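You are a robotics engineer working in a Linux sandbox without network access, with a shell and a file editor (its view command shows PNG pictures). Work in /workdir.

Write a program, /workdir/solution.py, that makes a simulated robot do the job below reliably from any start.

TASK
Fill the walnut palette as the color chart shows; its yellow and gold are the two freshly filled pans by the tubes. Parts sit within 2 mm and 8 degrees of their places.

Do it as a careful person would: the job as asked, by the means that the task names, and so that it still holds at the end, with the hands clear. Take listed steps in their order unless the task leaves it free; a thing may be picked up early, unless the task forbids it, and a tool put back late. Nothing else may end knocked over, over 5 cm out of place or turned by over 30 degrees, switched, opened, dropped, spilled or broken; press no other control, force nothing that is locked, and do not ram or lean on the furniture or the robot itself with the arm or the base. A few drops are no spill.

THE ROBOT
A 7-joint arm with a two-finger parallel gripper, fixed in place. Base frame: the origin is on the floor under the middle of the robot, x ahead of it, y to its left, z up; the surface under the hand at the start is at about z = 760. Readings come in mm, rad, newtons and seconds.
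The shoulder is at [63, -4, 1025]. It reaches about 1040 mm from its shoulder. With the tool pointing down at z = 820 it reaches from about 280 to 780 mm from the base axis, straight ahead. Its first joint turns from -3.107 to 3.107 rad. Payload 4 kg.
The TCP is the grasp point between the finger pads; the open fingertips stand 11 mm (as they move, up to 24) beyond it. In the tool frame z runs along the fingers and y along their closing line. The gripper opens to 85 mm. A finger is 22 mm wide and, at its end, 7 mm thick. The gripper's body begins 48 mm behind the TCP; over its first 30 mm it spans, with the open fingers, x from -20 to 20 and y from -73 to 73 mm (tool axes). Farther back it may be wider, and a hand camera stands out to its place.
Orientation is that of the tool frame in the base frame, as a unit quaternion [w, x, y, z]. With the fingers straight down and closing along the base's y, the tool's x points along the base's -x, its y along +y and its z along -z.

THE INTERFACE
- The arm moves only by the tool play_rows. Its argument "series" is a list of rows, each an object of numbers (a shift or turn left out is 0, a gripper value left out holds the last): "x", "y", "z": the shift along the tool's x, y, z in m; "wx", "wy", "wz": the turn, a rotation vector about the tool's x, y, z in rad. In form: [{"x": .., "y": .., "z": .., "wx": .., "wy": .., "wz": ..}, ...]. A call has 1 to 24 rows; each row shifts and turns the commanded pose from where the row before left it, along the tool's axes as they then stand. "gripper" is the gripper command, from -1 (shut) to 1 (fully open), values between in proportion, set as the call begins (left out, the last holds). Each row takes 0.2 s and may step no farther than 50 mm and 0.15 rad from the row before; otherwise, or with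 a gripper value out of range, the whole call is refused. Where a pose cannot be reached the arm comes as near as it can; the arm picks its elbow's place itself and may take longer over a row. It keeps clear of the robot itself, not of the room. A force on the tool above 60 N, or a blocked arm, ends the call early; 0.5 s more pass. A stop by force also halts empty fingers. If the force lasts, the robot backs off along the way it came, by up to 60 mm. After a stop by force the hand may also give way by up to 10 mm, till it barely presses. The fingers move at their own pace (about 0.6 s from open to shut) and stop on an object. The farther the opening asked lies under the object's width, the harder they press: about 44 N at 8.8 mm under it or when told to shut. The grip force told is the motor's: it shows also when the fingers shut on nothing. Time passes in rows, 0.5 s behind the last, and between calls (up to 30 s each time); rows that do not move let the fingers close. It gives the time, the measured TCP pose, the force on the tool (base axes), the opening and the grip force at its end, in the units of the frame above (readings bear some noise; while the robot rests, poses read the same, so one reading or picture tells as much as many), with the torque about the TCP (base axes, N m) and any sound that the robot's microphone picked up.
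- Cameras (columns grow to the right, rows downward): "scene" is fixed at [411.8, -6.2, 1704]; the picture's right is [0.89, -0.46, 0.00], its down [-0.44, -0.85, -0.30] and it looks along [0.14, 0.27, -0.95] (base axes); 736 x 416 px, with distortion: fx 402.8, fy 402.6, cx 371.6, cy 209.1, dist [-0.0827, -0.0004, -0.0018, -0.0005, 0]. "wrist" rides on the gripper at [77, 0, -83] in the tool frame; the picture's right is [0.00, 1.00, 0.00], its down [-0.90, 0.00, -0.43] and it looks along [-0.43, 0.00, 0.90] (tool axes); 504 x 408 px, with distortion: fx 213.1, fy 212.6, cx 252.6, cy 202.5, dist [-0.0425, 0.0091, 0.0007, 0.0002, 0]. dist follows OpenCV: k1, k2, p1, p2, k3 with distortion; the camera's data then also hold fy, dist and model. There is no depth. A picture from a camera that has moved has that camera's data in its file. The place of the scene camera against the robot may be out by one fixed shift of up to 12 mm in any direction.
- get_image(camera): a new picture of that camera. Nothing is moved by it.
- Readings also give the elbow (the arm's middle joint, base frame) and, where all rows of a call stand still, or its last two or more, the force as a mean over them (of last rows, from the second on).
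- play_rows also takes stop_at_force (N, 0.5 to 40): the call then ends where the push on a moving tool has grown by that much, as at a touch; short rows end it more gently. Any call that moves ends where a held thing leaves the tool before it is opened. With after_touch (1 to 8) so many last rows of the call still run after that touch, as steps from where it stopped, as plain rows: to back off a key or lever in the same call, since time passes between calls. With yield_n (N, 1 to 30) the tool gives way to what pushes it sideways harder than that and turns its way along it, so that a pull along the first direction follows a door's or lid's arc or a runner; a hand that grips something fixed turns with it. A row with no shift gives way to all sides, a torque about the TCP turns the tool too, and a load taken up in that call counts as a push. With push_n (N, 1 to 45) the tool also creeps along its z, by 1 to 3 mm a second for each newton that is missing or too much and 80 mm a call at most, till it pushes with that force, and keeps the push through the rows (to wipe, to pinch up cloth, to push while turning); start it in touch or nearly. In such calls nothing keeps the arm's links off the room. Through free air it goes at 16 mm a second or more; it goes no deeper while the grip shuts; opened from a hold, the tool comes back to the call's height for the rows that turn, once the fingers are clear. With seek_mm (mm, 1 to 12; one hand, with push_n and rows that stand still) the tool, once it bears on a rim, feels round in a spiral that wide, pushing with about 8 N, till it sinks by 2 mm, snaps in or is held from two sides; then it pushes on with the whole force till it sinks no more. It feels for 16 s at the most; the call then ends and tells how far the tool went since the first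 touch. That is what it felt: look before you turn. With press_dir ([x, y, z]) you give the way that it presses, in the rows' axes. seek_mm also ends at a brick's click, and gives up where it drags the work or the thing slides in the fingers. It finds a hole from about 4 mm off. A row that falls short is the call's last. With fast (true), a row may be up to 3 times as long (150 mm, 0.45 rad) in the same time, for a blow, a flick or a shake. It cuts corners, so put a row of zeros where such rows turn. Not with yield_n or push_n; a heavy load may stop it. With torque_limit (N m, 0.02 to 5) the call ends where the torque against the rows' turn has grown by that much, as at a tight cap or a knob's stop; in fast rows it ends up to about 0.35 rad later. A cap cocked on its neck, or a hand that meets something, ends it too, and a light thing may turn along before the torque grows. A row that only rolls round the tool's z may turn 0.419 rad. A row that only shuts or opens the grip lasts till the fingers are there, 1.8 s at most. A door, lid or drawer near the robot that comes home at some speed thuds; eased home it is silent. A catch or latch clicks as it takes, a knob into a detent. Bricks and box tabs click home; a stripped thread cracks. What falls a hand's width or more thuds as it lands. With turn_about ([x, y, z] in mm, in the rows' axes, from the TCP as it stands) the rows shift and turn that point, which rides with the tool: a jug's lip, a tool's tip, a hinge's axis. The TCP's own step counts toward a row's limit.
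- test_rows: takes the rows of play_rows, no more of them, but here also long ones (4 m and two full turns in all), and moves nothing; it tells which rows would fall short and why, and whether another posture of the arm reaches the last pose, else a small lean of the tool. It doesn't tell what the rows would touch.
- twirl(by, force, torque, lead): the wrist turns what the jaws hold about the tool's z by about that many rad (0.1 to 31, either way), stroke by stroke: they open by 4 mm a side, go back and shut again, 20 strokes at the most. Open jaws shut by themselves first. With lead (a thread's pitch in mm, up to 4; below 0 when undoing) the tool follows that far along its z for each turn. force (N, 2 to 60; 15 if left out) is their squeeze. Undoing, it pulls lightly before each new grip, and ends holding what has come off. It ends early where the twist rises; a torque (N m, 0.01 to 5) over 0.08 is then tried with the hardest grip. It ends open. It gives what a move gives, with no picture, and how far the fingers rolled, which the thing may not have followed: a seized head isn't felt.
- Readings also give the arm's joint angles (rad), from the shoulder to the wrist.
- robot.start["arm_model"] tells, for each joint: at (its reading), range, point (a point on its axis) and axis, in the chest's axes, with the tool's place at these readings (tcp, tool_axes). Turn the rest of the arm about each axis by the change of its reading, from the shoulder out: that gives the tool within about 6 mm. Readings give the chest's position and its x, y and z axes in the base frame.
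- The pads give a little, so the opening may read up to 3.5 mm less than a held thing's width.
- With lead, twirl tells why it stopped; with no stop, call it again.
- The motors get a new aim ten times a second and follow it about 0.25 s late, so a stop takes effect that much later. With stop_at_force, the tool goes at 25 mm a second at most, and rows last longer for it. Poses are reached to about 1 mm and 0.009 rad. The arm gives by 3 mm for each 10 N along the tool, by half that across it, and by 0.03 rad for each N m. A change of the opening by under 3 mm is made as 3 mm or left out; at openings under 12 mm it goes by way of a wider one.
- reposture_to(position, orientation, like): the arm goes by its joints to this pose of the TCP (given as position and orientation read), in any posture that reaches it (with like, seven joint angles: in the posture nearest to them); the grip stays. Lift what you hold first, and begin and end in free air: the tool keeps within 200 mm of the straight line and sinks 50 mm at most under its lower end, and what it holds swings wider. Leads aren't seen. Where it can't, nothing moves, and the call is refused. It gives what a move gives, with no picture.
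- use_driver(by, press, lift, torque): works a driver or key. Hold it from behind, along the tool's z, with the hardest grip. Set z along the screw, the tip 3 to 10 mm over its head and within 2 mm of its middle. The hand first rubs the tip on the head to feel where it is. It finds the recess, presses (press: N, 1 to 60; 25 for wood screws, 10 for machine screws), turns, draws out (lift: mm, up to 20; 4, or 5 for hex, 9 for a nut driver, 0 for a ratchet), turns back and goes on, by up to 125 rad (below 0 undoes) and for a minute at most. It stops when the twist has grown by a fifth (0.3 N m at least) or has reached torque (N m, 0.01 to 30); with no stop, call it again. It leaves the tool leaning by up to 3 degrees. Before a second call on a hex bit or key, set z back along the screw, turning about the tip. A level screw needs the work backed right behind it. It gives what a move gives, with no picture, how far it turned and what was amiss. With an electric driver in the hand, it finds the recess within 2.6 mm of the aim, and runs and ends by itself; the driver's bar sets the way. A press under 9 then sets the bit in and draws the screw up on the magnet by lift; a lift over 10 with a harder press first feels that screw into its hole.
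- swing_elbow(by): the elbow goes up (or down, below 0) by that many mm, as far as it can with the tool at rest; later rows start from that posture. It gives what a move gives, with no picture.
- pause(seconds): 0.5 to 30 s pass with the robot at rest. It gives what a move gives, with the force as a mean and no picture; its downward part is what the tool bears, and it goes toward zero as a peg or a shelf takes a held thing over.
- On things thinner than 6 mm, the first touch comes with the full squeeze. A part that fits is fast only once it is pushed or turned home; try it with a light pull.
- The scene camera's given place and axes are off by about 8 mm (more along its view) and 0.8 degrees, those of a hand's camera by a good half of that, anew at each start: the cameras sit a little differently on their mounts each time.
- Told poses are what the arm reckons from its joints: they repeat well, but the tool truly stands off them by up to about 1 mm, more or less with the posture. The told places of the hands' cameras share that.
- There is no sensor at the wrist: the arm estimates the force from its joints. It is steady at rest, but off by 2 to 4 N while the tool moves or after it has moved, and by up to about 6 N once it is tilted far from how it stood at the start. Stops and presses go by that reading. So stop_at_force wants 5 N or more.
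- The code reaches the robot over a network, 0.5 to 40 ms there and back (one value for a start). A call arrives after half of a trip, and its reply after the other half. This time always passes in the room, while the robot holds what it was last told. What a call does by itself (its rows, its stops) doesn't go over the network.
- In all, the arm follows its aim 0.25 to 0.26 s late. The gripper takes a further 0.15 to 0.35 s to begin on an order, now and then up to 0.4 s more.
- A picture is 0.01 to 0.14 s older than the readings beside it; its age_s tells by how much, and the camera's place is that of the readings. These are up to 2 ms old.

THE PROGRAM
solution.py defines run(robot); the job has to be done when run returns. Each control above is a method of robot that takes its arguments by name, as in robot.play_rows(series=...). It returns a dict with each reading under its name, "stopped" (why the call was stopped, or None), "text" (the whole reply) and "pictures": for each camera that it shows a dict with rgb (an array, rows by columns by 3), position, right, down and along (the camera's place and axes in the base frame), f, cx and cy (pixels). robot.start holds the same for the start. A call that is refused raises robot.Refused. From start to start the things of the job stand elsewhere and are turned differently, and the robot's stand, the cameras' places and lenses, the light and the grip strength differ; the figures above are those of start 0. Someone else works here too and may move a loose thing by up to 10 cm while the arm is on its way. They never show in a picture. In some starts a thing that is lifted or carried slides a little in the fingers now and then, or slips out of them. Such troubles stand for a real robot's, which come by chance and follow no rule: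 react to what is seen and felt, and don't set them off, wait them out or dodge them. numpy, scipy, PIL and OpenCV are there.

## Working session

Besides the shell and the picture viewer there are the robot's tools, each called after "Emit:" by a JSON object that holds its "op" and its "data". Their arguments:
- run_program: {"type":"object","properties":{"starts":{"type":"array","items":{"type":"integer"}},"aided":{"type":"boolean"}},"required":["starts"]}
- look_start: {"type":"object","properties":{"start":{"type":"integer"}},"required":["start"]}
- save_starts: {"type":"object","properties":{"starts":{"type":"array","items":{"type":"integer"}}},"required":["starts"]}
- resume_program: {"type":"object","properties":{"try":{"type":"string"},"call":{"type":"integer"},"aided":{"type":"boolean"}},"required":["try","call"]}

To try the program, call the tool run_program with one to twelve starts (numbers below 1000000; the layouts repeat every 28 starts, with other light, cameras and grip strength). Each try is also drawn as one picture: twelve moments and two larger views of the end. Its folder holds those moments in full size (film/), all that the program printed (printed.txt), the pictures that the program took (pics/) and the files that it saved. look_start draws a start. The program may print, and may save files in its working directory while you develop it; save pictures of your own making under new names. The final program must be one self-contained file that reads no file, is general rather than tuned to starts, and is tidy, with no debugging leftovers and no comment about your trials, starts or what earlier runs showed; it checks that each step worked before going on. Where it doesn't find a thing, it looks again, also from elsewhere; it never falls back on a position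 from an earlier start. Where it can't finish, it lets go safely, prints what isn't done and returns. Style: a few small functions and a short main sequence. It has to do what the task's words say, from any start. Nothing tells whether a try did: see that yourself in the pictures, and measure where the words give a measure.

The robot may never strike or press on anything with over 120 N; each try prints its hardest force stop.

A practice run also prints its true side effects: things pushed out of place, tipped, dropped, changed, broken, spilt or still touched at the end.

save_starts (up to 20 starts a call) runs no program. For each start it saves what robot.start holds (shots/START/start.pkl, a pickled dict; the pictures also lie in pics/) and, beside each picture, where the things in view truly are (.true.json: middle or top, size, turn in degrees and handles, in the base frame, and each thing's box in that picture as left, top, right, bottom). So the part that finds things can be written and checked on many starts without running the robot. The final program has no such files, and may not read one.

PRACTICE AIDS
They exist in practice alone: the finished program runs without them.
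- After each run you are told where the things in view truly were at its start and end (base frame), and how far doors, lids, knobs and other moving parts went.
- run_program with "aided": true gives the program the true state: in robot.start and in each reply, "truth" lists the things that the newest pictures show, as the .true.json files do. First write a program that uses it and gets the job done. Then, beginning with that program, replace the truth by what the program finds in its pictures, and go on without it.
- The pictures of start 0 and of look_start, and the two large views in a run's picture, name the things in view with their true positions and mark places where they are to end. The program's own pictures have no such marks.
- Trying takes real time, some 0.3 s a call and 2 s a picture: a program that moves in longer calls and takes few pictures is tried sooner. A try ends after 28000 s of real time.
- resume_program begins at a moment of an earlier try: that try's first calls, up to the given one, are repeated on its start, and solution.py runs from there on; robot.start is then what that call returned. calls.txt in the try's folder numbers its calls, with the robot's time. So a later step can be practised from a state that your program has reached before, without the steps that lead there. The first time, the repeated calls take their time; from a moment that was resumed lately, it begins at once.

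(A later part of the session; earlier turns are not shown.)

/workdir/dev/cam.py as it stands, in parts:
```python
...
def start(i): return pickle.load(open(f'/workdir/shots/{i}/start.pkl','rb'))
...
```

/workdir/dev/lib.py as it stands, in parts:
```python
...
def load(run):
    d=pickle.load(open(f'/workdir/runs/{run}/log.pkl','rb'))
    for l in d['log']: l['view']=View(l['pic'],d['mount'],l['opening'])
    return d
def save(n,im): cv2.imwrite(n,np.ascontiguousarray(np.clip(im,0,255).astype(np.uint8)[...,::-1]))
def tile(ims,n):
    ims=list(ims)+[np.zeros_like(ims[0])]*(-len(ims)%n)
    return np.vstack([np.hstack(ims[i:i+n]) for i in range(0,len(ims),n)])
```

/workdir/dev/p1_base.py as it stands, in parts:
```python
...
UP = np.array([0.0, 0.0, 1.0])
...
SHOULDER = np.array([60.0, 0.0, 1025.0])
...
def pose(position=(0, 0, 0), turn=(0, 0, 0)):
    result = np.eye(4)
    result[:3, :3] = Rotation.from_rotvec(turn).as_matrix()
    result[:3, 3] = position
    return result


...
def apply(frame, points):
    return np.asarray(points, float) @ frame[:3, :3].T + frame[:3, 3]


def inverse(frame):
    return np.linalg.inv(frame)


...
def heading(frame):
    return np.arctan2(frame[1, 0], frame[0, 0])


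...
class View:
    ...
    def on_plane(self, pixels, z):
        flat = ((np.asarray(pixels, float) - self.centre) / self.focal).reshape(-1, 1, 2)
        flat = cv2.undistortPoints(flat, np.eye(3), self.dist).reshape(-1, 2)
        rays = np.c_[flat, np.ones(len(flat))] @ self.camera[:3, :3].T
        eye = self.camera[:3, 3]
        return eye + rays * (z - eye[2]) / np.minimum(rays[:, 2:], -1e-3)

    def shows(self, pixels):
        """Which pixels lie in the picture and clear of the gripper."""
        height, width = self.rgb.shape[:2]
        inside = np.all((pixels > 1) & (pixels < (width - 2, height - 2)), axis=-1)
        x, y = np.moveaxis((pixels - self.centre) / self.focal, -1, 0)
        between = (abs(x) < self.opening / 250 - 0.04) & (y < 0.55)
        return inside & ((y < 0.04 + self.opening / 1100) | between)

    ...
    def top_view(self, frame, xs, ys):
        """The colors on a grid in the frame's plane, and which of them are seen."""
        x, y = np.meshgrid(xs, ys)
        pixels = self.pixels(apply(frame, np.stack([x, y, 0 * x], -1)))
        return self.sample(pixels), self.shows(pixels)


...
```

```bash
cd /workdir/dev; ls; cat p1_base.py
```

```text
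ba0.pkl
ba0.py
cam.py
dbg.py
e1.py
e2.py
e3.py
lib.py
mv.py
p1_base.py
p2_palette.py
t_survey.py
"""Fill the walnut watercolor palette as its color chart shows.

Lengths are in mm, poses are 4 x 4 matrices. A hand pose has the tool's axes
and its origin between the tips of the nearly shut fingers.
"""
from collections import namedtuple

import cv2
import numpy as np
from scipy.ndimage import gaussian_filter1d
from scipy.optimize import least_squares, linear_sum_assignment
from scipy.spatial.transform import Rotation

UP = np.array([0.0, 0.0, 1.0])

# The robot.
TIP = 23.7                        # fingertips beyond the TCP
WRIST = 333.0                     # wrist centre behind the fingertips
SHOULDER = np.array([60.0, 0.0, 1025.0])
WRIST_RANGE = (262.0, 726.0)      # usable distances from shoulder to wrist centre
FULL_OPENING = 85.0
FINGER_WIDTH, FINGER_THICKNESS = 22.0, 7.0

# The desk and the palette. The palette's frame lies in the middle of its top,
# x to the chart's right and y to the chart's top.
NOMINAL_DESK = 760.0
MAT_THICKNESS = 6.0
PALETTE_SIZE = (245.2, 111.0, 16.0)
POCKET_DEPTH, POCKET_PLAY, PITCH = 5.0, 1.2, 22.0
HALF, WHOLE = (16.0, 19.0), (19.0, 30.0)
PAN_HEIGHT, RIM = 10.0, 1.2
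WELL_CENTRE, WELL_RADIUS = (93.5, 18.0), 19.7
GROOVE_CENTRE, GROOVE_SIZE = (-16.0, -40.8), (172.4, 10.6)

# The chart, row by row from the left.
Pocket = namedtuple("Pocket", "centre size")
POCKETS = {
    name: Pocket((x + PITCH * k, y), size)
    for names, x, y, size in (
        ("yellow gold scarlet rose violet cobalt olive slate", -101.0, 38.0, HALF),
        ("lemon orange crimson prussian turquoise emerald chestnut black", -101.0, -2.2, WHOLE),
        ("buff mint", 83.8, -29.8, HALF))
    for k, name in enumerate(names.split())}


class Trouble(Exception):
    """A step did not work out."""


# ---------------------------------------------------------------- geometry

def pose(position=(0, 0, 0), turn=(0, 0, 0)):
    result = np.eye(4)
    result[:3, :3] = Rotation.from_rotvec(turn).as_matrix()
    result[:3, 3] = position
    return result


def shifted(frame, by):
    return pose(by) @ frame


def apply(frame, points):
    return np.asarray(points, float) @ frame[:3, :3].T + frame[:3, 3]


def inverse(frame):
    return np.linalg.inv(frame)


def turn_of(frame):
    return Rotation.from_matrix(frame[:3, :3]).as_rotvec()


def heading(frame):
    return np.arctan2(frame[1, 0], frame[0, 0])


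def wrap(angle, period=2 * np.pi):
    return (angle + period / 2) % period - period / 2


def unit(vectors):
    return vectors / np.maximum(np.linalg.norm(vectors, axis=-1, keepdims=True), 1e-9)


def turn_between(a, b):
    return unit(np.cross(a, b)) * np.arccos(np.clip(a @ b, -1, 1))


def azimuth(position):
    return np.arctan2(position[1] - SHOULDER[1], position[0] - SHOULDER[0])


def hand_pose(position, yaw, lean=(0, 0, 0)):
    """Fingers down but for the lean, with the camera's side toward yaw."""
    return pose(position, lean) @ pose(turn=yaw * UP) @ pose(turn=(np.pi, 0, 0))


def yaw_and_lean(hand):
    """The yaw is counted so that the last joint stays inside its range."""
    lean = turn_between(-UP, hand[:3, 2])
    outward = azimuth(hand[:3, 3])
    return outward + wrap(heading(pose(turn=-lean) @ hand) - outward), lean


def twist(hand):
    """How far the last joint stands from the middle of its range."""
    return abs(yaw_and_lean(hand)[0] - azimuth(hand[:3, 3]))


def within_reach(hand):
    """The hand pose, leant about the fingertips just enough to be reached."""
    for _ in range(20):
        wrist = apply(hand, (0, 0, -WRIST)) - SHOULDER
        span = np.linalg.norm(wrist)
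        excess = span - np.clip(span, *WRIST_RANGE)
        if abs(excess) < 0.1:
            break
        tips = hand[:3, 3]
        hand = pose(tips, unit(np.cross(wrist, UP)) * excess / WRIST) @ shifted(hand, -tips)
    return hand


def path(start, goal, step):
    """Reachable hand poses along the straight line, one for each row."""
    (yaw0, lean0), (yaw1, lean1) = yaw_and_lean(start), yaw_and_lean(goal)
    shift = goal[:3, 3] - start[:3, 3]
    turn = abs(yaw1 - yaw0) + np.linalg.norm(lean1 - lean0)
    count = int(max(np.linalg.norm(shift) / step, turn / 0.12)) + 1
    return [within_reach(hand_pose(start[:3, 3] + k * shift, yaw0 + k * (yaw1 - yaw0),
                                   lean0 + k * (lean1 - lean0)))
            for k in np.arange(1, count + 1) / count]


# ---------------------------------------------------------------- camera

NOMINAL_MOUNT = (pose((77.0, 0.0, -82.3 - TIP), (0, np.radians(-25.5), 0))
                 @ pose(turn=np.pi / 2 * UP))


class View:
    """A picture of the wrist camera, with the hand's pose at that moment."""

    def __init__(self, picture, mount, opening):
        self.rgb = picture["rgb"].astype(np.float32)
        self.focal = np.array([picture["f"], picture["fy"]])
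        self.centre = np.array([picture["cx"], picture["cy"]])
        self.dist = np.array(picture["dist"], float)
        axes = np.transpose([picture["right"], picture["down"], picture["along"]])
        told = pose(picture["position"], Rotation.from_matrix(axes).as_rotvec())
        self.hand = told @ inverse(NOMINAL_MOUNT)
        self.camera = self.hand @ mount
        self.opening = opening

    def pixels(self, points, camera=None):
        local = apply(inverse(self.camera if camera is None else camera), points)
        flat = np.clip(local[..., :2] / np.maximum(local[..., 2:], 1.0), -2, 2)
        x, y = flat[..., 0], flat[..., 1]
        k1, k2, p1, p2, k3 = self.dist
        r2 = x * x + y * y
        gain = 1 + r2 * (k1 + r2 * (k2 + r2 * k3))
        bent = np.stack([x * gain + 2 * p1 * x * y + p2 * (r2 + 2 * x * x),
                         y * gain + 2 * p2 * x * y + p1 * (r2 + 2 * y * y)], -1)
        return bent * self.focal + self.centre

    def on_plane(self, pixels, z):
        flat = ((np.asarray(pixels, float) - self.centre) / self.focal).reshape(-1, 1, 2)
        flat = cv2.undistortPoints(flat, np.eye(3), self.dist).reshape(-1, 2)
        rays = np.c_[flat, np.ones(len(flat))] @ self.camera[:3, :3].T
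        eye = self.camera[:3, 3]
        return eye + rays * (z - eye[2]) / np.minimum(rays[:, 2:], -1e-3)

    def shows(self, pixels):
        """Which pixels lie in the picture and clear of the gripper."""
        height, width = self.rgb.shape[:2]
        inside = np.all((pixels > 1) & (pixels < (width - 2, height - 2)), axis=-1)
        x, y = np.moveaxis((pixels - self.centre) / self.focal, -1, 0)
        between = (abs(x) < self.opening / 250 - 0.04) & (y < 0.55)
        return inside & ((y < 0.04 + self.opening / 1100) | between)

    def sample(self, pixels, image=None):
        grid = pixels.reshape(len(pixels), -1, 2).astype(np.float32)
        image = self.rgb if image is None else image
        values = cv2.remap(image, grid, None, cv2.INTER_CUBIC, borderMode=cv2.BORDER_REPLICATE)
        return values.reshape(pixels.shape[:-1] + image.shape[2:])

    def top_view(self, frame, xs, ys):
        """The colors on a grid in the frame's plane, and which of them are seen."""
        x, y = np.meshgrid(xs, ys)
        pixels = self.pixels(apply(frame, np.stack([x, y, 0 * x], -1)))
        return self.sample(pixels), self.shows(pixels)


# ---------------------------------------------------------------- arm

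class Arm:
    """Moves the hand and takes its pictures."""

    def __init__(self, robot):
        self.robot = robot
        self.mount = NOMINAL_MOUNT
        self.offsets = []             # the hand by the camera's data, less the hand as read
        self.reading = robot.start
        self.aim = self.read_pose()

    def read_pose(self):
        w, x, y, z = self.reading["orientation"]
        turn = Rotation.from_quat([x, y, z, w]).as_rotvec()
        return pose(self.reading["position"], turn) @ pose(TIP * UP)

    @property
    def offset(self):
        return np.mean(self.offsets[-4:], axis=0) if self.offsets else np.zeros(3)

    @property
    def hand(self):
        return shifted(self.read_pose(), self.offset)

    @property
    def opening(self):
        return self.reading["gripper_width"]

    def look(self):
        picture = self.robot.get_image(camera="wrist")["pictures"]["wrist"]
        view = View(picture, self.mount, self.opening)
        self.offsets.append(view.hand[:3, 3] - self.read_pose()[:3, 3])
        return view

    def rows_to(self, goal, step):
        rows = []
        for hand in path(self.aim, shifted(goal, -self.offset), step):
            change = pose(TIP * UP) @ inverse(self.aim) @ hand @ pose(-TIP * UP)
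            parts = int(max(np.linalg.norm(change[:3, 3]) / 49,
                            np.linalg.norm(turn_of(change)) / 0.149)) + 1
            row = np.r_[change[:3, 3] / 1000, turn_of(change)] / parts
            rows += [dict(zip(("x", "y", "z", "wx", "wy", "wz"), map(float, row)))] * parts
            self.aim = (self.aim @ np.linalg.matrix_power(
                pose(-TIP * UP) @ pose(row[:3] * 1000, row[3:]) @ pose(TIP * UP), parts))
        return rows

    def play(self, rows, **options):
        """Plays the rows; tells whether they ran to their end."""
        for first in range(0, len(rows), 24):
            self.reading = self.robot.play_rows(series=rows[first:first + 24], **options)
            if self.reading["stopped"]:
                break
        astray = np.linalg.norm(self.read_pose()[:3, 3] - self.aim[:3, 3]) > 4
        if self.reading["stopped"] or astray:
            self.aim = self.read_pose()
            return False
        return True

    def move(self, *goals, opening=None, step=40):
        rows = [row for goal in goals for row in self.rows_to(goal, step)]
        options = {} if opening is None else {"gripper": 2 * opening / FULL_OPENING - 1}
        if not self.play(rows + [{"x": 0.0}], **options):
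            raise Trouble(f"a move fell short ({self.reading['stopped']})")

    def feel(self, goal, force=5, step=2.0):
        """Moves slowly till it touches; tells whether the way was free."""
        return self.play(self.rows_to(goal, step), stop_at_force=force)

    def set_opening(self, opening):
        self.play([{"x": 0.0}] * 2, gripper=2 * opening / FULL_OPENING - 1)

    def at_height(self, z):
        hand = shifted(self.aim, self.offset)
        return shifted(hand, (z - hand[2, 3]) * UP)

    def take_posture(self):
        """Brings the elbow up and the last joint to the middle of its range."""
        outward = azimuth(self.aim[:3, 3])
        tips = SHOULDER + 400 * np.array([np.cos(outward), np.sin(outward), 0])
        goal = hand_pose(tips, outward)
        x, y, z, w = Rotation.from_rotvec(turn_of(goal)).as_quat()
        try:
            self.reading = self.robot.reposture_to(
                position=list(tips + TIP * UP), orientation=[w, x, y, z],
                like=[outward, 0.3, 0.0, 1.5, 0.0, 1.35, 0.0])
        except self.robot.Refused:
            self.reading = self.robot.swing_elbow(by=300)
        self.aim = self.read_pose()


def camera_over(position, yaw):
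    """The upright hand pose that puts the camera at this position."""
    return hand_pose(position, yaw) @ pose(-NOMINAL_MOUNT[:3, 3])
```

```bash
cd /workdir/dev; cat p2_palette.py; cat dbg.py lib.py t_survey.py
```

```text
# ---------------------------------------------------------------- fitting outlines

Outline = namedtuple("Outline", "points normals")
Edges = namedtuple("Edges", "points pixels across strength")
Fit = namedtuple("Fit", "change misses strength")
PROFILE_STEP = 0.15


def rectangle(centre, size, spacing):
    """Points along the sides of a rectangle, with their outward normals."""
    points, normals = [], []
    for axis in (0, 1):
        count = max(2, int(size[1 - axis] / spacing))
        along = np.linspace(-0.5, 0.5, count + 2)[1:-1] * size[1 - axis]
        for side in (-1, 1):
            normal = side * np.eye(3)[axis]
            middle = np.r_[centre, 0] + normal * size[axis] / 2
            points += [middle + t * np.eye(3)[1 - axis] for t in along]
            normals += [normal] * count
    return Outline(np.array(points), np.array(normals))


def circle(centre, radius, count):
    angles = np.arange(count) * 2 * np.pi / count
    normals = np.c_[np.cos(angles), np.sin(angles), np.zeros(count)]
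    return Outline(np.r_[centre, 0] + radius * normals, normals)


def joined(parts):
    return type(parts[0])(*map(np.concatenate, zip(*parts)))


def subset(part, keep):
    return type(part)(*(values[keep] for values in part))


def find_edges(view, camera, frame, outline, image, reach, ridge=False):
    """Looks across the outline for the steepest outward rise, or the brightest ridge."""
    across = np.arange(-reach - 2, reach + 2, PROFILE_STEP)
    tangents = np.cross(UP, outline.normals)
    grid = (outline.points[:, None, None] + outline.normals[:, None, None] * across[:, None, None]
            + tangents[:, None, None] * np.linspace(-1.6, 1.6, 5)[:, None])
    pixels = view.pixels(apply(frame, grid), camera)
    profiles = view.sample(pixels, image).mean(axis=2)
    response = gaussian_filter1d(profiles, 0.45 / PROFILE_STEP, order=1 + ridge, mode="nearest")
    response *= -PROFILE_STEP ** -2 if ridge else 1 / PROFILE_STEP
    best = np.where(abs(across) <= reach, response, -np.inf).argmax(axis=1)
    rows = np.arange(len(best))
    along = unit(pixels[rows, best, -1] - pixels[rows, best, 0])
    edges = Edges(outline.points, pixels[rows, best, 2], along[:, ::-1] * (1, -1),
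                  response[rows, best])
    return subset(edges, view.shows(pixels).all(axis=(1, 2)))


def fit_outline(views, place, match, spread, reaches):
    """Finds the change, of about the given spread, that lays an outline on its edges.

    place(change, view) gives the poses of the camera and of the thing, and
    match(view, camera, frame, reach) the edges near the thing's outline.
    """
    def misses(change):
        parts = []
        for view, edges in zip(views, found):
            camera, frame = place(change, view)
            gaps = view.pixels(apply(frame, edges.points), camera) - edges.pixels
            parts.append((gaps * edges.across).sum(axis=1))
        return np.concatenate(parts)

    change = np.zeros(len(spread))
    for reach in reaches:
        found = [match(view, *place(change, view), reach) for view in views]
        change = least_squares(lambda c: np.r_[misses(c) / max(0.35, reach / 3), c / spread],
                               change, loss="soft_l1", x_scale=spread, max_nfev=12).x
    return Fit(change, misses(change), joined(found).strength)


def agreement(fit):
    """The share of the edges that lie on the fitted outline."""
    return np.mean(abs(fit.misses) < 0.8) if len(fit.misses) else 0.0


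def slid(frame, change):
    return frame @ pose((change[0], change[1], 0), change[2] * UP)


# ---------------------------------------------------------------- the palette

BORDER = rectangle((0, 0), PALETTE_SIZE[:2], 7)
RECESSES = {name: rectangle(pocket.centre, np.add(pocket.size, POCKET_PLAY), 8)
            for name, pocket in POCKETS.items()}
RECESSES["dish"] = circle(WELL_CENTRE, WELL_RADIUS, 16)
RECESSES["brush"] = rectangle(GROOVE_CENTRE, GROOVE_SIZE, 10)


def palette_matcher(filled):
    """Matches the palette's border and, when near enough, its empty recesses."""
    empty = [outline for name, outline in RECESSES.items() if name not in filled]

    def match(view, camera, frame, reach):
        eye = apply(inverse(frame), camera[:3, 3])
        facing = ((eye - BORDER.points) * BORDER.normals).sum(axis=1) > -2
        foot = BORDER.points - np.outer(facing, PALETTE_SIZE[2] * UP)
        red, blue = view.rgb[..., 0], view.rgb[..., 2]
        parts = [find_edges(view, camera, frame, Outline(foot, BORDER.normals), blue - red, reach)]
        if reach < 3:
            parts[0] = subset(parts[0], parts[0].points[:, 2] == 0)
            parts += [find_edges(view, camera, frame, joined(empty), red.copy(), reach)] * bool(empty)
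        return joined(parts)
    return match


def fit_palette(view, guess, filled, spread, reaches):
    """The palette's pose near the guess; a slight tilt is put down to the camera."""
    fit = fit_outline([view], lambda c, _: (view.camera, slid(guess, c) @ pose(c[3] * UP, (*c[4:], 0))),
                      palette_matcher(filled), spread * np.array([1, 1, 0.01, 0.5, 0.002, 0.002]),
                      reaches)
    return slid(guess, fit.change), fit


def spot_palette(view, z):
    """The likeliest place of a walnut board of the palette's size, either way round."""
    cell = 3.0
    grid = np.arange(-480, 481, cell)
    middle = pose(np.r_[view.hand[:2, 3], z])
    rgb, seen = view.top_view(middle, grid, grid)
    red, green, blue = np.moveaxis(rgb, -1, 0)
    wood = np.clip(((red - blue) / (red + green + blue + 20) - 0.08) / 0.1, 0, 1) * (red > green)
    x, y = np.meshgrid(*[np.arange(-55, 56) * cell] * 2)
    best = (-np.inf, None)
    for yaw in np.radians(np.arange(0, 180, 3)):
        outside = np.maximum(abs(x * np.cos(yaw) + y * np.sin(yaw)) - PALETTE_SIZE[0] / 2,
                             abs(y * np.cos(yaw) - x * np.sin(yaw)) - PALETTE_SIZE[1] / 2)
        board, ring = outside < 0, (outside > 3) & (outside < 20)
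        score = (cv2.filter2D(np.float32(wood * seen), -1, board / board.sum())
                 - 2 * cv2.filter2D(np.float32(np.maximum(wood, ~seen)), -1, ring / ring.sum()))
        row, column = np.unravel_index(score.argmax(), score.shape)
        if score.max() > best[0]:
            best = (score.max(), middle @ pose((grid[column], grid[row], 0), yaw * UP))
    return best


def row_yaw(palette):
    """The yaw along the palette's rows that twists the wrist least."""
    outward = azimuth(palette[:3, 3])
    return outward + wrap(heading(palette) - outward, np.pi)


def find_palette(arm, z, filled=(), near=None):
    """Looks down from high up, first near a given place, then across the desk."""
    spots = [] if near is None else [near[:2] + 50 * unit(near[:2] - SHOULDER[:2])]
    spots += [SHOULDER[:2] + radius * np.array([np.cos(angle), np.sin(angle)])
              for radius in (600, 720) for angle in np.radians((12, 42, -20, 70, -50))]
    for spot in spots:
        arm.move(camera_over(np.r_[spot, z + 330], azimuth(spot)))
        score, guess = spot_palette(arm.look(), z)
        if score < 0.2:
            continue
        arm.move(camera_over(apply(guess, (0, 0, 210)), row_yaw(guess)) @ pose((60, 0, 0)))
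        view = arm.look()
        fits = [fit_palette(view, slid(guess, (0, 0, turn)), filled, 10, (12, 5, 2, 1.5))
                for turn in (0, np.pi)]
        palette, fit = max(fits, key=lambda pair: agreement(pair[1]))
        debug("palette", score, [(agreement(f), len(f.misses)) for _, f in fits])
        if agreement(fit) > 0.6:
            return palette
    raise Trouble("the walnut palette is not to be seen")


def fit_mount(views, mount, palette):
    """Fits the camera's place on the hand and the palette's place to several views."""
    def place(change, view):
        return view.hand @ mount @ pose(change[3:6], change[6:]), slid(palette, change)

    spread = np.array([8, 8, 0.03] + [6] * 3 + [0.015] * 3)
    fit = fit_outline(views, place, palette_matcher(()), spread, (14, 6, 2, 1.2, 1))
    debug("mount", np.round(fit.change, 4), agreement(fit), np.median(abs(fit.misses)))
    if agreement(fit) < 0.6:
        raise Trouble("the views of the palette disagree")
    return mount @ pose(fit.change[3:6], fit.change[6:]), slid(palette, fit.change)


def calibrate(arm, palette):
    """Views the palette from opposite sides and feels its height; returns its pose."""
    along = row_yaw(palette)
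    across = along - np.sign(along - azimuth(palette[:3, 3])) * np.pi / 2
    views = []
    for yaw, ahead in ((along, 90), (along, -30), (across, 20),
                       (2 * across - along, 90), (2 * across - along, -30)):
        arm.move(camera_over(apply(palette, (0, 0, 140)), yaw) @ pose((ahead, 0, 0)))
        views.append(arm.look())
    arm.mount, palette = fit_mount(views, arm.mount, palette)
    bare = hand_pose(apply(palette, (0, -27, 0)), 2 * across - along)
    arm.move(shifted(bare, 30 * UP), opening=4)
    arm.move(shifted(bare, 15 * UP))
    if arm.feel(shifted(bare, -15 * UP)):
        raise Trouble("the palette's top is not to be felt")
    rise = (arm.hand[2, 3] - palette[2, 3]) * UP
    arm.move(shifted(bare, rise + 30 * UP))
    debug("rise", rise)
    arm.mount, palette = fit_mount(views, pose(-rise) @ arm.mount, shifted(palette, rise))
    return palette


# ---- development only
import pickle, time
LOG=[]
def debug(*a): print(*a)
class Tap:
    def __init__(s,r): s._r=r; s.start=r.start; s.Refused=r.Refused; s.last=r.start; s.n=0
    def __getattr__(s,k):
        f=getattr(s._r,k)
        def g(**kw):
            out=f(**kw); s.n+=1
            if k=='get_image':
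                LOG.append(dict(n=s.n,pic=dict(out['pictures'][kw['camera']]),truth=out.get('truth'),opening=s.last['gripper_width'],joints=s.last['joint angles'],tag=TAG[0]))
            elif 'position' in out:
                s.last=out
                if out['stopped'] and 'as was asked' not in out['stopped']: print('  !!',s.n,k,out['stopped'])
            return out
        return g
TAG=['']
def dump(**kw): pickle.dump(dict(log=LOG,**kw),open('log.pkl','wb'))
import glob,pickle,sys,os,time
for f in sorted(glob.glob('/workdir/dev/p[0-9]_*.py')): exec(compile(open(f).read(),f,'exec'))
def debug(*a): pass
np.set_printoptions(suppress=True,linewidth=200,precision=2)
def load(run):
    d=pickle.load(open(f'/workdir/runs/{run}/log.pkl','rb'))
    for l in d['log']: l['view']=View(l['pic'],d['mount'],l['opening'])
    return d
def save(n,im): cv2.imwrite(n,np.ascontiguousarray(np.clip(im,0,255).astype(np.uint8)[...,::-1]))
def tile(ims,n):
    ims=list(ims)+[np.zeros_like(ims[0])]*(-len(ims)%n)
    return np.vstack([np.hstack(ims[i:i+n]) for i in range(0,len(ims),n)])
def run(robot):
    t0=time.time()
    robot=Tap(robot);arm=Arm(robot);palette=None
    try:
        arm.take_posture();print(arm.reading['joint angles'],arm.reading['t'],arm.reading['stopped'])
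        TAG[0]='find'
        palette=find_palette(arm,782.)
        TAG[0]='cal'
        palette=calibrate(arm,palette)
        print('palette',palette[:3,3],np.degrees(heading(palette)),'offset',arm.offset,np.std(arm.offsets,axis=0))
        TAG[0]='survey'
        back=heading(palette)+np.pi/2
        for u,v in ((-200,20),(0,20),(200,20),(110,160),(-130,160)):
            arm.move(camera_over(apply(palette,(u,v,225)),back),opening=85);arm.look()
        TAG[0]='close'
        tr={t['name']:t for l in LOG for t in (l['truth'] or [])}
        print(sorted(tr))
        k=0
        for n,t in tr.items():
            if 'pan' in n and not (t['tilt']>0 or 'gold' in n or (hash(n)+int(palette[0,3]))%9==0):continue
            c=np.array(t['centre']);TAG[0]=n
            out=azimuth(c);yaw=out+wrap(np.radians(t['yaw']+(0 if 'brush' in n else 90))-out,np.pi)
            if 'brush' in n: yaw=row_yaw(palette)+np.pi/2*np.sign(azimuth(c)-row_yaw(palette))
            arm.move(arm.at_height(max(arm.hand[2,3],806)),camera_over(np.r_[c[:2],912],yaw),opening=55);arm.look()
            arm.move(hand_pose(np.r_[c[:2],806],yaw));arm.look()
        print(arm.reading['joint angles'],time.time()-t0)
    except Trouble as e: print('TROUBLE',e)
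    dump(mount=arm.mount,palette=palette)
```

```bash
cd /workdir/dev; cat > /tmp/a.py <<'E'
exec(open('/workdir/dev/lib.py').read())
d=load('009_start2')
print([(l['tag'],l['opening']) for l in d['log']])
print(d['log'][8]['truth'][:3])
save('/tmp/s.png',tile([l['view'].rgb for l in d['log'] if l['tag']=='survey']+[d['log'][0]['view'].rgb],3))
E
python3 /tmp/a.py; ls /workdir/runs; ls /workdir/start0/pics
```

```text
[('find', 85.3), ('find', 85.3), ('cal', 85.3), ('cal', 85.3), ('cal', 85.3), ('cal', 85.3), ('cal', 85.3), ('survey', 85.3), ('survey', 85.3), ('survey', 85.3), ('survey', 85.3), ('survey', 85.3), ('quinacridone gold half pan', 55.2), ('quinacridone gold half pan', 55.2), ('scarlet half pan', 55.2), ('scarlet half pan', 55.2), ('lemon whole pan', 55.2), ('lemon whole pan', 55.2), ('crimson whole pan', 55.2), ('crimson whole pan', 55.2), ('prussian whole pan', 55.2), ('prussian whole pan', 55.2), ('black whole pan', 55.2), ('black whole pan', 55.2)]
[{'name': 'arylide yellow deep half pan', 'centre': [486.0, 370.0, 765.0], 'size': [19.0, 16.0, 10.0], 'yaw': 159.0, 'tilt': 0, 'foot_top_z': [760.0, 770.0]}, {'name': 'quinacridone gold half pan', 'centre': [592.0, 324.0, 765.0], 'size': [19.0, 16.0, 10.0], 'yaw': 57.0, 'tilt': 0, 'foot_top_z': [760.0, 770.0]}, {'name': 'scarlet half pan', 'centre': [686.0, 107.0, 768.0], 'size': [19.0, 16.0, 10.0], 'yaw': -58.0, 'tilt': 25, 'foot_top_z': [760.0, 776.0]}]
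002_start1
004_start0
005_start0
006_start0
007_start0
008_start1
008_start4
009_start10
009_start15
009_start16
009_start18
009_start2
009_start22
009_start23
009_start27
009_start3
009_start7
000_scene.json
000_scene.png
000_wrist.json
000_wrist.png
```

View /tmp/s.png

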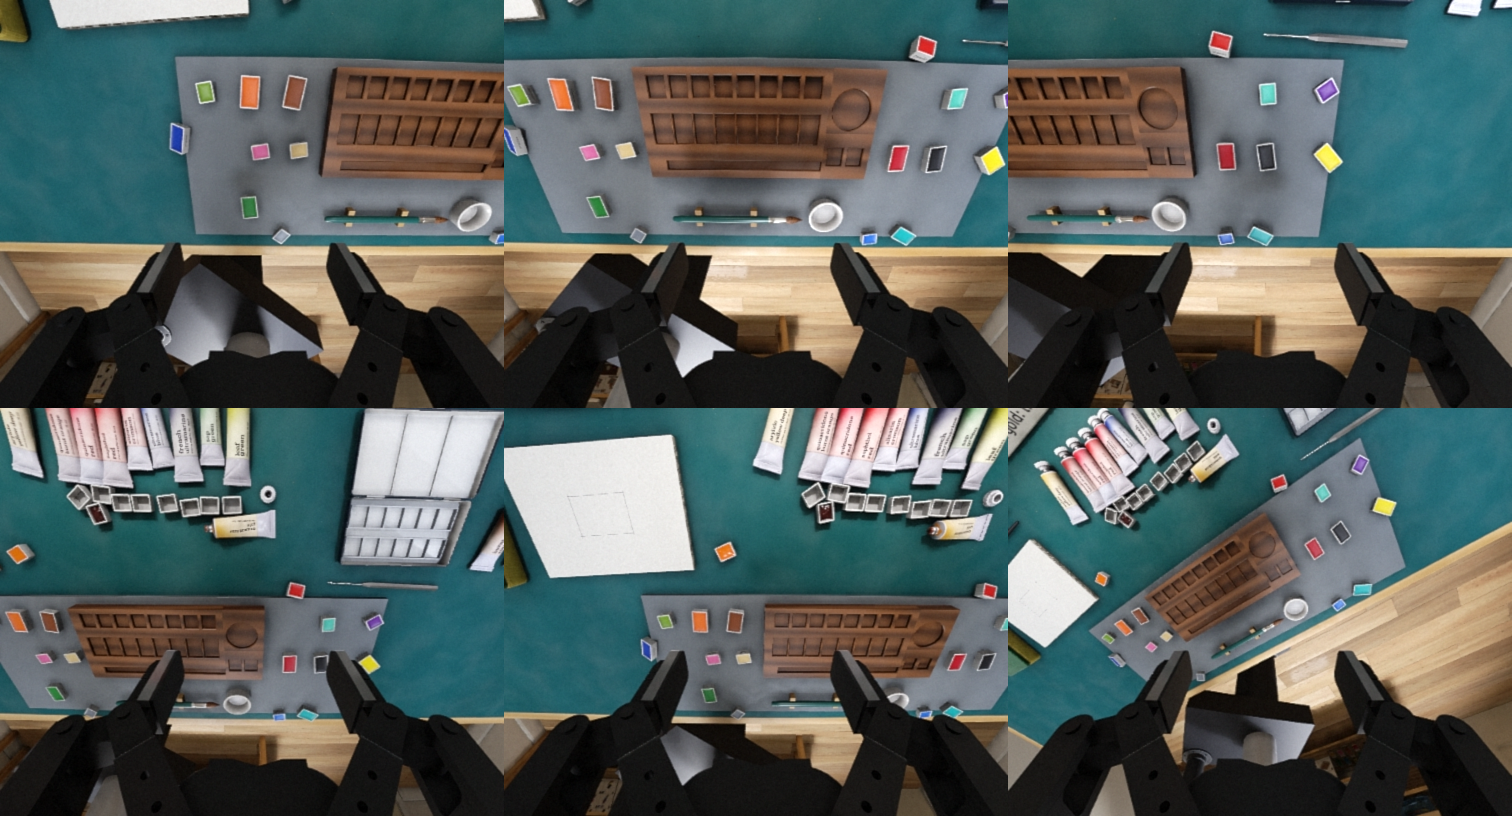

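```bash
cd /workdir; ls shots/0 shots/0/pics; python3 - <<'E'
import json,glob
for s in (0,5):
    for f in glob.glob(f'shots/{s}/pics/*.true.json'):
        d=json.load(open(f)); print(f, type(d), (d if isinstance(d,list) else list(d.items()))[:1])
E
```

```text
shots/0:
pics
start.pkl

shots/0/pics:
000_scene.json
000_scene.png
000_scene.true.json
000_wrist.json
000_wrist.png
000_wrist.true.json
shots/0/pics/000_wrist.true.json <class 'dict'> [('time_s', 0.0)]
shots/0/pics/000_scene.true.json <class 'dict'> [('time_s', 0.0)]
shots/5/pics/000_wrist.true.json <class 'dict'> [('time_s', 0.0)]
shots/5/pics/000_scene.true.json <class 'dict'> [('time_s', 0.0)]
```

View /workdir/shots/9/pics/000_scene.png

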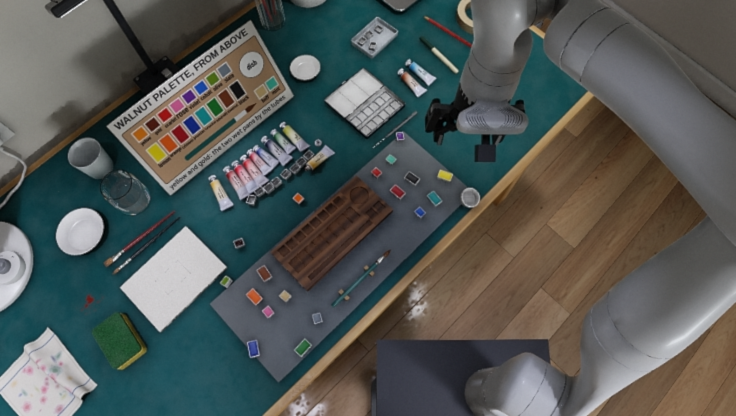

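```bash
cd /workdir; python3 - <<'E'
import cv2,numpy as np,pickle
ref=pickle.load(open('shots/9/start.pkl','rb'))['pictures']['scene']['rgb']
src=np.float32([[107,125],[252,20],[293,97],[172,195]])
H0=cv2.getPerspectiveTransform(src,np.float32([[0,0],[215,0],[215,110],[0,110]]))
mask=np.zeros(ref.shape[:2],np.uint8);cv2.fillConvexPoly(mask,src.astype(int),255)
sift=cv2.SIFT_create(contrastThreshold=0.02)
up=lambda im:cv2.resize(cv2.cvtColor(im,cv2.COLOR_RGB2GRAY),None,fx=2,fy=2,interpolation=cv2.INTER_CUBIC)
k0,d0=sift.detectAndCompute(up(ref),cv2.resize(mask,None,fx=2,fy=2))
ims=[]
for s in range(28):
    im=pickle.load(open(f'shots/{s}/start.pkl','rb'))['pictures']['scene']['rgb']
    k,d=sift.detectAndCompute(up(im),None)
    m=[a for a,b in cv2.BFMatcher().knnMatch(d0,d,k=2) if a.distance<0.8*b.distance]
    H=None
    if len(m)>6: H,inl=cv2.findHomography(np.float32([k[a.trainIdx].pt for a in m])/2,np.float32([k0[a.queryIdx].pt for a in m])/2,cv2.RANSAC,2)
    o=cv2.warpPerspective(im,H0@H,(215,110),flags=cv2.INTER_CUBIC) if H is not None and inl.sum()>8 else cv2.resize(im,(215,110))
    cv2.putText(o,str(s),(2,105),0,0.5,(255,0,0),2);ims.append(o)
cv2.imwrite('/tmp/c.png',np.vstack([np.hstack(ims[i:i+7]) for i in range(0,28,7)])[...,::-1])
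E
```

```text
(no output)
```

View /tmp/c.png

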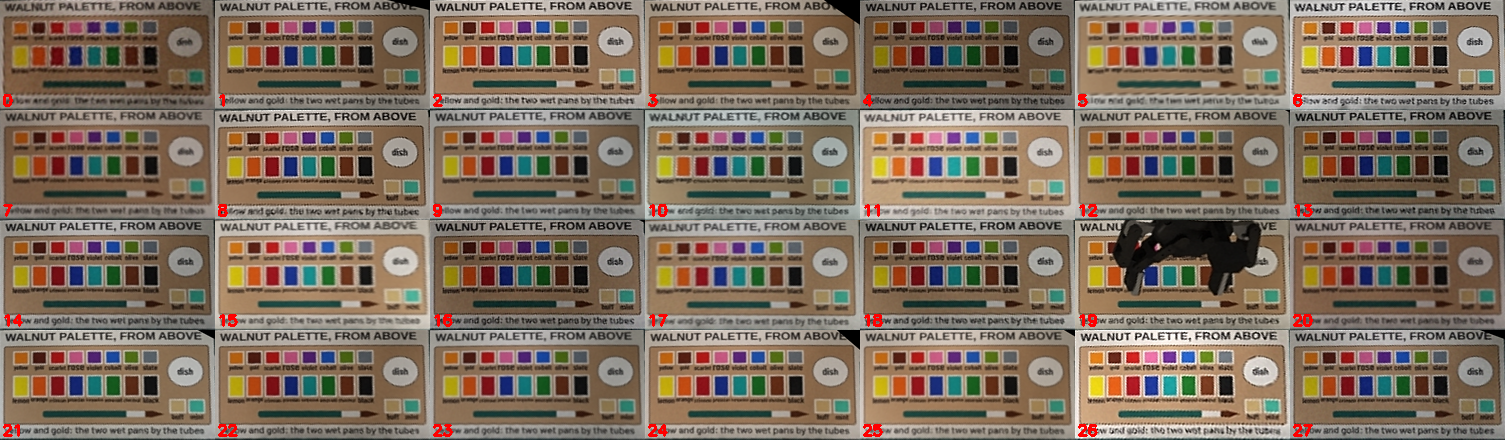

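```bash
cd /workdir/dev; cat > p3_parts.py <<'E'
# ---------------------------------------------------------------- the pans

Blot = namedtuple("Blot", "centre size yaw color")


def find_blots(view, z):
    """Patches of about a pan's size that a white rim encloses, taken to lie at height z."""
    white = cv2.GaussianBlur(cv2.resize(view.rgb.min(axis=2), None, fx=2, fy=2,
                                        interpolation=cv2.INTER_CUBIC), (0, 0), 0.8)
    blots = []
    for level in np.geomspace(220, 25, 28):
        contours, tree = cv2.findContours(np.uint8(white > level), cv2.RETR_CCOMP,
                                          cv2.CHAIN_APPROX_SIMPLE)
        for k, contour in enumerate(contours):
            if tree[0, k, 3] < 0 or not 150 < cv2.contourArea(contour) < 20000:
                continue
            pixels = contour[:, 0] / 2 - 0.25
            border = np.float32(view.on_plane(pixels, z)[:, :2])
            centre, size, angle = cv2.minAreaRect(border)
            if not (8 < min(size) < 23 and max(size) < 36 and view.shows(pixels).all()
                    and cv2.contourArea(border) > 0.68 * np.prod(size)
                    and all(np.linalg.norm(blot.centre[:2] - centre) > 8 for blot in blots)):
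                continue
            frame = pose((*centre, z), np.radians(angle) * UP)
            rgb, _ = view.top_view(frame, *np.outer(size, np.linspace(-0.25, 0.25, 7)))
            blots.append(Blot(frame[:3, 3], np.sort(size), heading(frame) + np.pi / 2 * (size[0] > size[1]),
                              np.median(rgb, axis=(0, 1))))
    return blots
E
cat > /tmp/a.py <<'E'
exec(open('/workdir/dev/lib.py').read())
RUNS=['009_start%d'%s for s in (2,3,7,10,15,16,18,22,23,27)]
for r in RUNS:
    d=load(r);P=d['palette'];tr={t['name']:t for l in d['log'] for t in (l['truth'] or [])}
    t0=time.time()
    bl=[b for l in d['log'] if l['tag']=='survey' for b in find_blots(l['view'],P[2,3]-8)]
    s=''
    for n,t in tr.items():
        c=sum(np.linalg.norm(b.centre[:2]-t['centre'][:2])<10 for b in bl)
        s+=f"{n.split()[0][:4]}:{c} "
    print(r,len(bl),round(time.time()-t0,1),s)
E
python3 /tmp/a.py
```

```text
009_start2 115 0.5 aryl:2 quin:2 scar:4 rose:3 viol:2 coba:1 oliv:3 slat:0 lemo:2 oran:4 crim:3 prus:1 turq:2 emer:3 ches:4 blac:2 
009_start3 89 0.4 aryl:2 quin:2 scar:4 rose:3 viol:1 coba:1 oliv:1 slat:0 lemo:2 oran:3 crim:3 prus:2 turq:2 emer:1 ches:4 blac:2 buff:1 mint:3 porc:0 
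009_start7 102 0.4 aryl:2 quin:2 scar:3 rose:2 viol:1 coba:2 oliv:1 slat:2 lemo:2 oran:3 crim:3 prus:1 turq:1 emer:3 ches:4 blac:2 
009_start10 106 0.5 aryl:2 quin:2 scar:3 rose:3 viol:2 coba:3 oliv:2 slat:2 lemo:2 oran:3 crim:3 prus:2 turq:1 emer:0 ches:4 blac:2 
009_start15 108 0.5 aryl:2 quin:2 scar:4 rose:3 viol:1 coba:3 oliv:2 slat:2 lemo:2 oran:4 crim:3 prus:2 turq:1 emer:1 ches:4 blac:2 
009_start16 116 0.4 aryl:2 quin:2 scar:3 rose:3 viol:2 coba:0 oliv:3 slat:1 lemo:2 oran:4 crim:3 prus:2 turq:2 emer:1 ches:4 blac:2 
009_start18 97 0.4 aryl:2 quin:2 scar:4 rose:3 viol:2 coba:0 oliv:2 slat:0 lemo:2 oran:4 crim:3 prus:1 turq:2 emer:3 ches:4 blac:2 
009_start22 99 0.5 aryl:2 quin:2 scar:4 rose:3 viol:2 coba:3 oliv:2 slat:2 lemo:2 oran:2 crim:3 prus:2 turq:2 emer:0 ches:4 blac:2 
009_start23 106 0.4 aryl:2 quin:2 scar:3 rose:3 viol:2 coba:3 oliv:2 slat:0 lemo:2 oran:3 crim:3 prus:2 turq:2 emer:1 ches:4 blac:2 
009_start27 101 0.5 aryl:2 quin:2 scar:4 rose:3 viol:2 coba:3 oliv:2 slat:0 lemo:2 oran:3 crim:3 prus:2 turq:1 emer:3 ches:4 blac:2 
```

```bash
cd /workdir/dev; cat > /tmp/a.py <<'E'
exec(open('/workdir/dev/lib.py').read())
import json
RUNS=['009_start%d'%s for s in (2,3,7,10,15,16,18,22,23,27)]+['008_start1','008_start4']
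for r in RUNS:
    d=load(r);P=d['palette'];tr={t['name']:t for l in d['log'] for t in (l['truth'] or [])}
    uv={n:apply(inverse(P),t['centre'])[:2] for n,t in tr.items()}
    a=np.array([v for n,v in uv.items() if 'aryl' not in n and 'quin' not in n])
    print(r,P[:2,3].round(),round(np.degrees(heading(P))),'u',a[:,0].min().round(),a[:,0].max().round(),'v',a[:,1].min().round(),a[:,1].max().round(),[v.round() for n,v in uv.items() if 'aryl' in n or 'quin' in n], 'shoulder',apply(inverse(P),SHOULDER)[:2].round())
E
python3 /tmp/a.py
```

```text
009_start2 [520. 167.] -45 u -282.0 275.0 v -142.0 75.0 [array([-167.,  120.]), array([-59., 162.])] shoulder [-207. -443.]
009_start3 [414. 343.] -45 u -286.0 286.0 v -147.0 34.0 [array([-83., 137.]), array([  4., 119.])] shoulder [  -8. -493.]
009_start7 [ 436. -201.] -90 u -290.0 286.0 v -135.0 70.0 [array([-135.,  140.]), array([-56.,  97.])] shoulder [-200. -376.]
009_start10 [436. -99.] -90 u -250.0 276.0 v -149.0 68.0 [array([-123.,  150.]), array([-82., 134.])] shoulder [ -99. -376.]
009_start15 [ 435. -150.] -90 u -275.0 287.0 v -133.0 70.0 [array([-111.,  129.]), array([-60., 163.])] shoulder [-150. -376.]
009_start16 [ 436. -150.] -90 u -269.0 267.0 v -147.0 74.0 [array([ 11., 105.]), array([-140.,  124.])] shoulder [-149. -376.]
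009_start18 [ 436. -200.] -90 u -290.0 265.0 v -155.0 59.0 [array([-141.,  116.]), array([-60., 162.])] shoulder [-201. -376.]
009_start22 [437. -99.] -90 u -275.0 251.0 v -156.0 67.0 [array([-116.,  105.]), array([ -5., 125.])] shoulder [-100. -377.]
009_start23 [449. 238.] -45 u -257.0 270.0 v -156.0 68.0 [array([-25., 122.]), array([-59., 162.])] shoulder [-107. -444.]
009_start27 [378. 309.] -45 u -255.0 260.0 v -155.0 70.0 [array([ -7., 110.]), array([-59., 162.])] shoulder [  -7. -443.]
008_start1 [484. 342.] -45 u -272.0 290.0 v -154.0 73.0 [array([-149.,  135.]), array([ 11., 125.])] shoulder [ -58. -542.]
008_start4 [591. 308.] -45 u -282.0 275.0 v -143.0 74.0 [array([-134.,  106.]), array([-21., 118.])] shoulder [-158. -593.]
```

```bash
cd /workdir/dev; cat > /tmp/a.py <<'E'
exec(open('/workdir/dev/lib.py').read())
RUNS=['009_start%d'%s for s in (2,3,7,10,15,16,18,22,23,27)]+['008_start1','008_start4']
ims=[]
for r in RUNS:
    d=load(r)
    for l in d['log']:
        if 'dish' in l['tag'] or 'brush' in l['tag']: ims.append(cv2.resize(l['view'].rgb[:300],None,fx=1.5,fy=1.5,interpolation=cv2.INTER_CUBIC));print(r,l['tag'])
    print({t['name']:(t['centre'],t['size'],t['yaw'],t['tilt'],t['foot_top_z']) for l in d['log'] for t in (l['truth'] or []) if 'pan' not in t['name']})
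d=load('009_start7')
ims+=[cv2.resize(l['view'].rgb[:300],None,fx=1.5,fy=1.5,interpolation=cv2.INTER_CUBIC) for l in d['log'] if l['tag']=='cal'][:2]
save('/tmp/s.png',tile(ims[:6],2))
E
python3 /tmp/a.py; grep -h -i -A8 'brush\|dish' /workdir/shots/*/pics/*.true.json | head -60
```

```text
{}
{'porcelain well dish': ([399.0, 209.0, 775.0], [42.0, 41.0, 17.0], -45.0, 0, [766.0, 783.0])}
{}
{}
{}
{}
{}
{}
{}
{}
{}
{}
```

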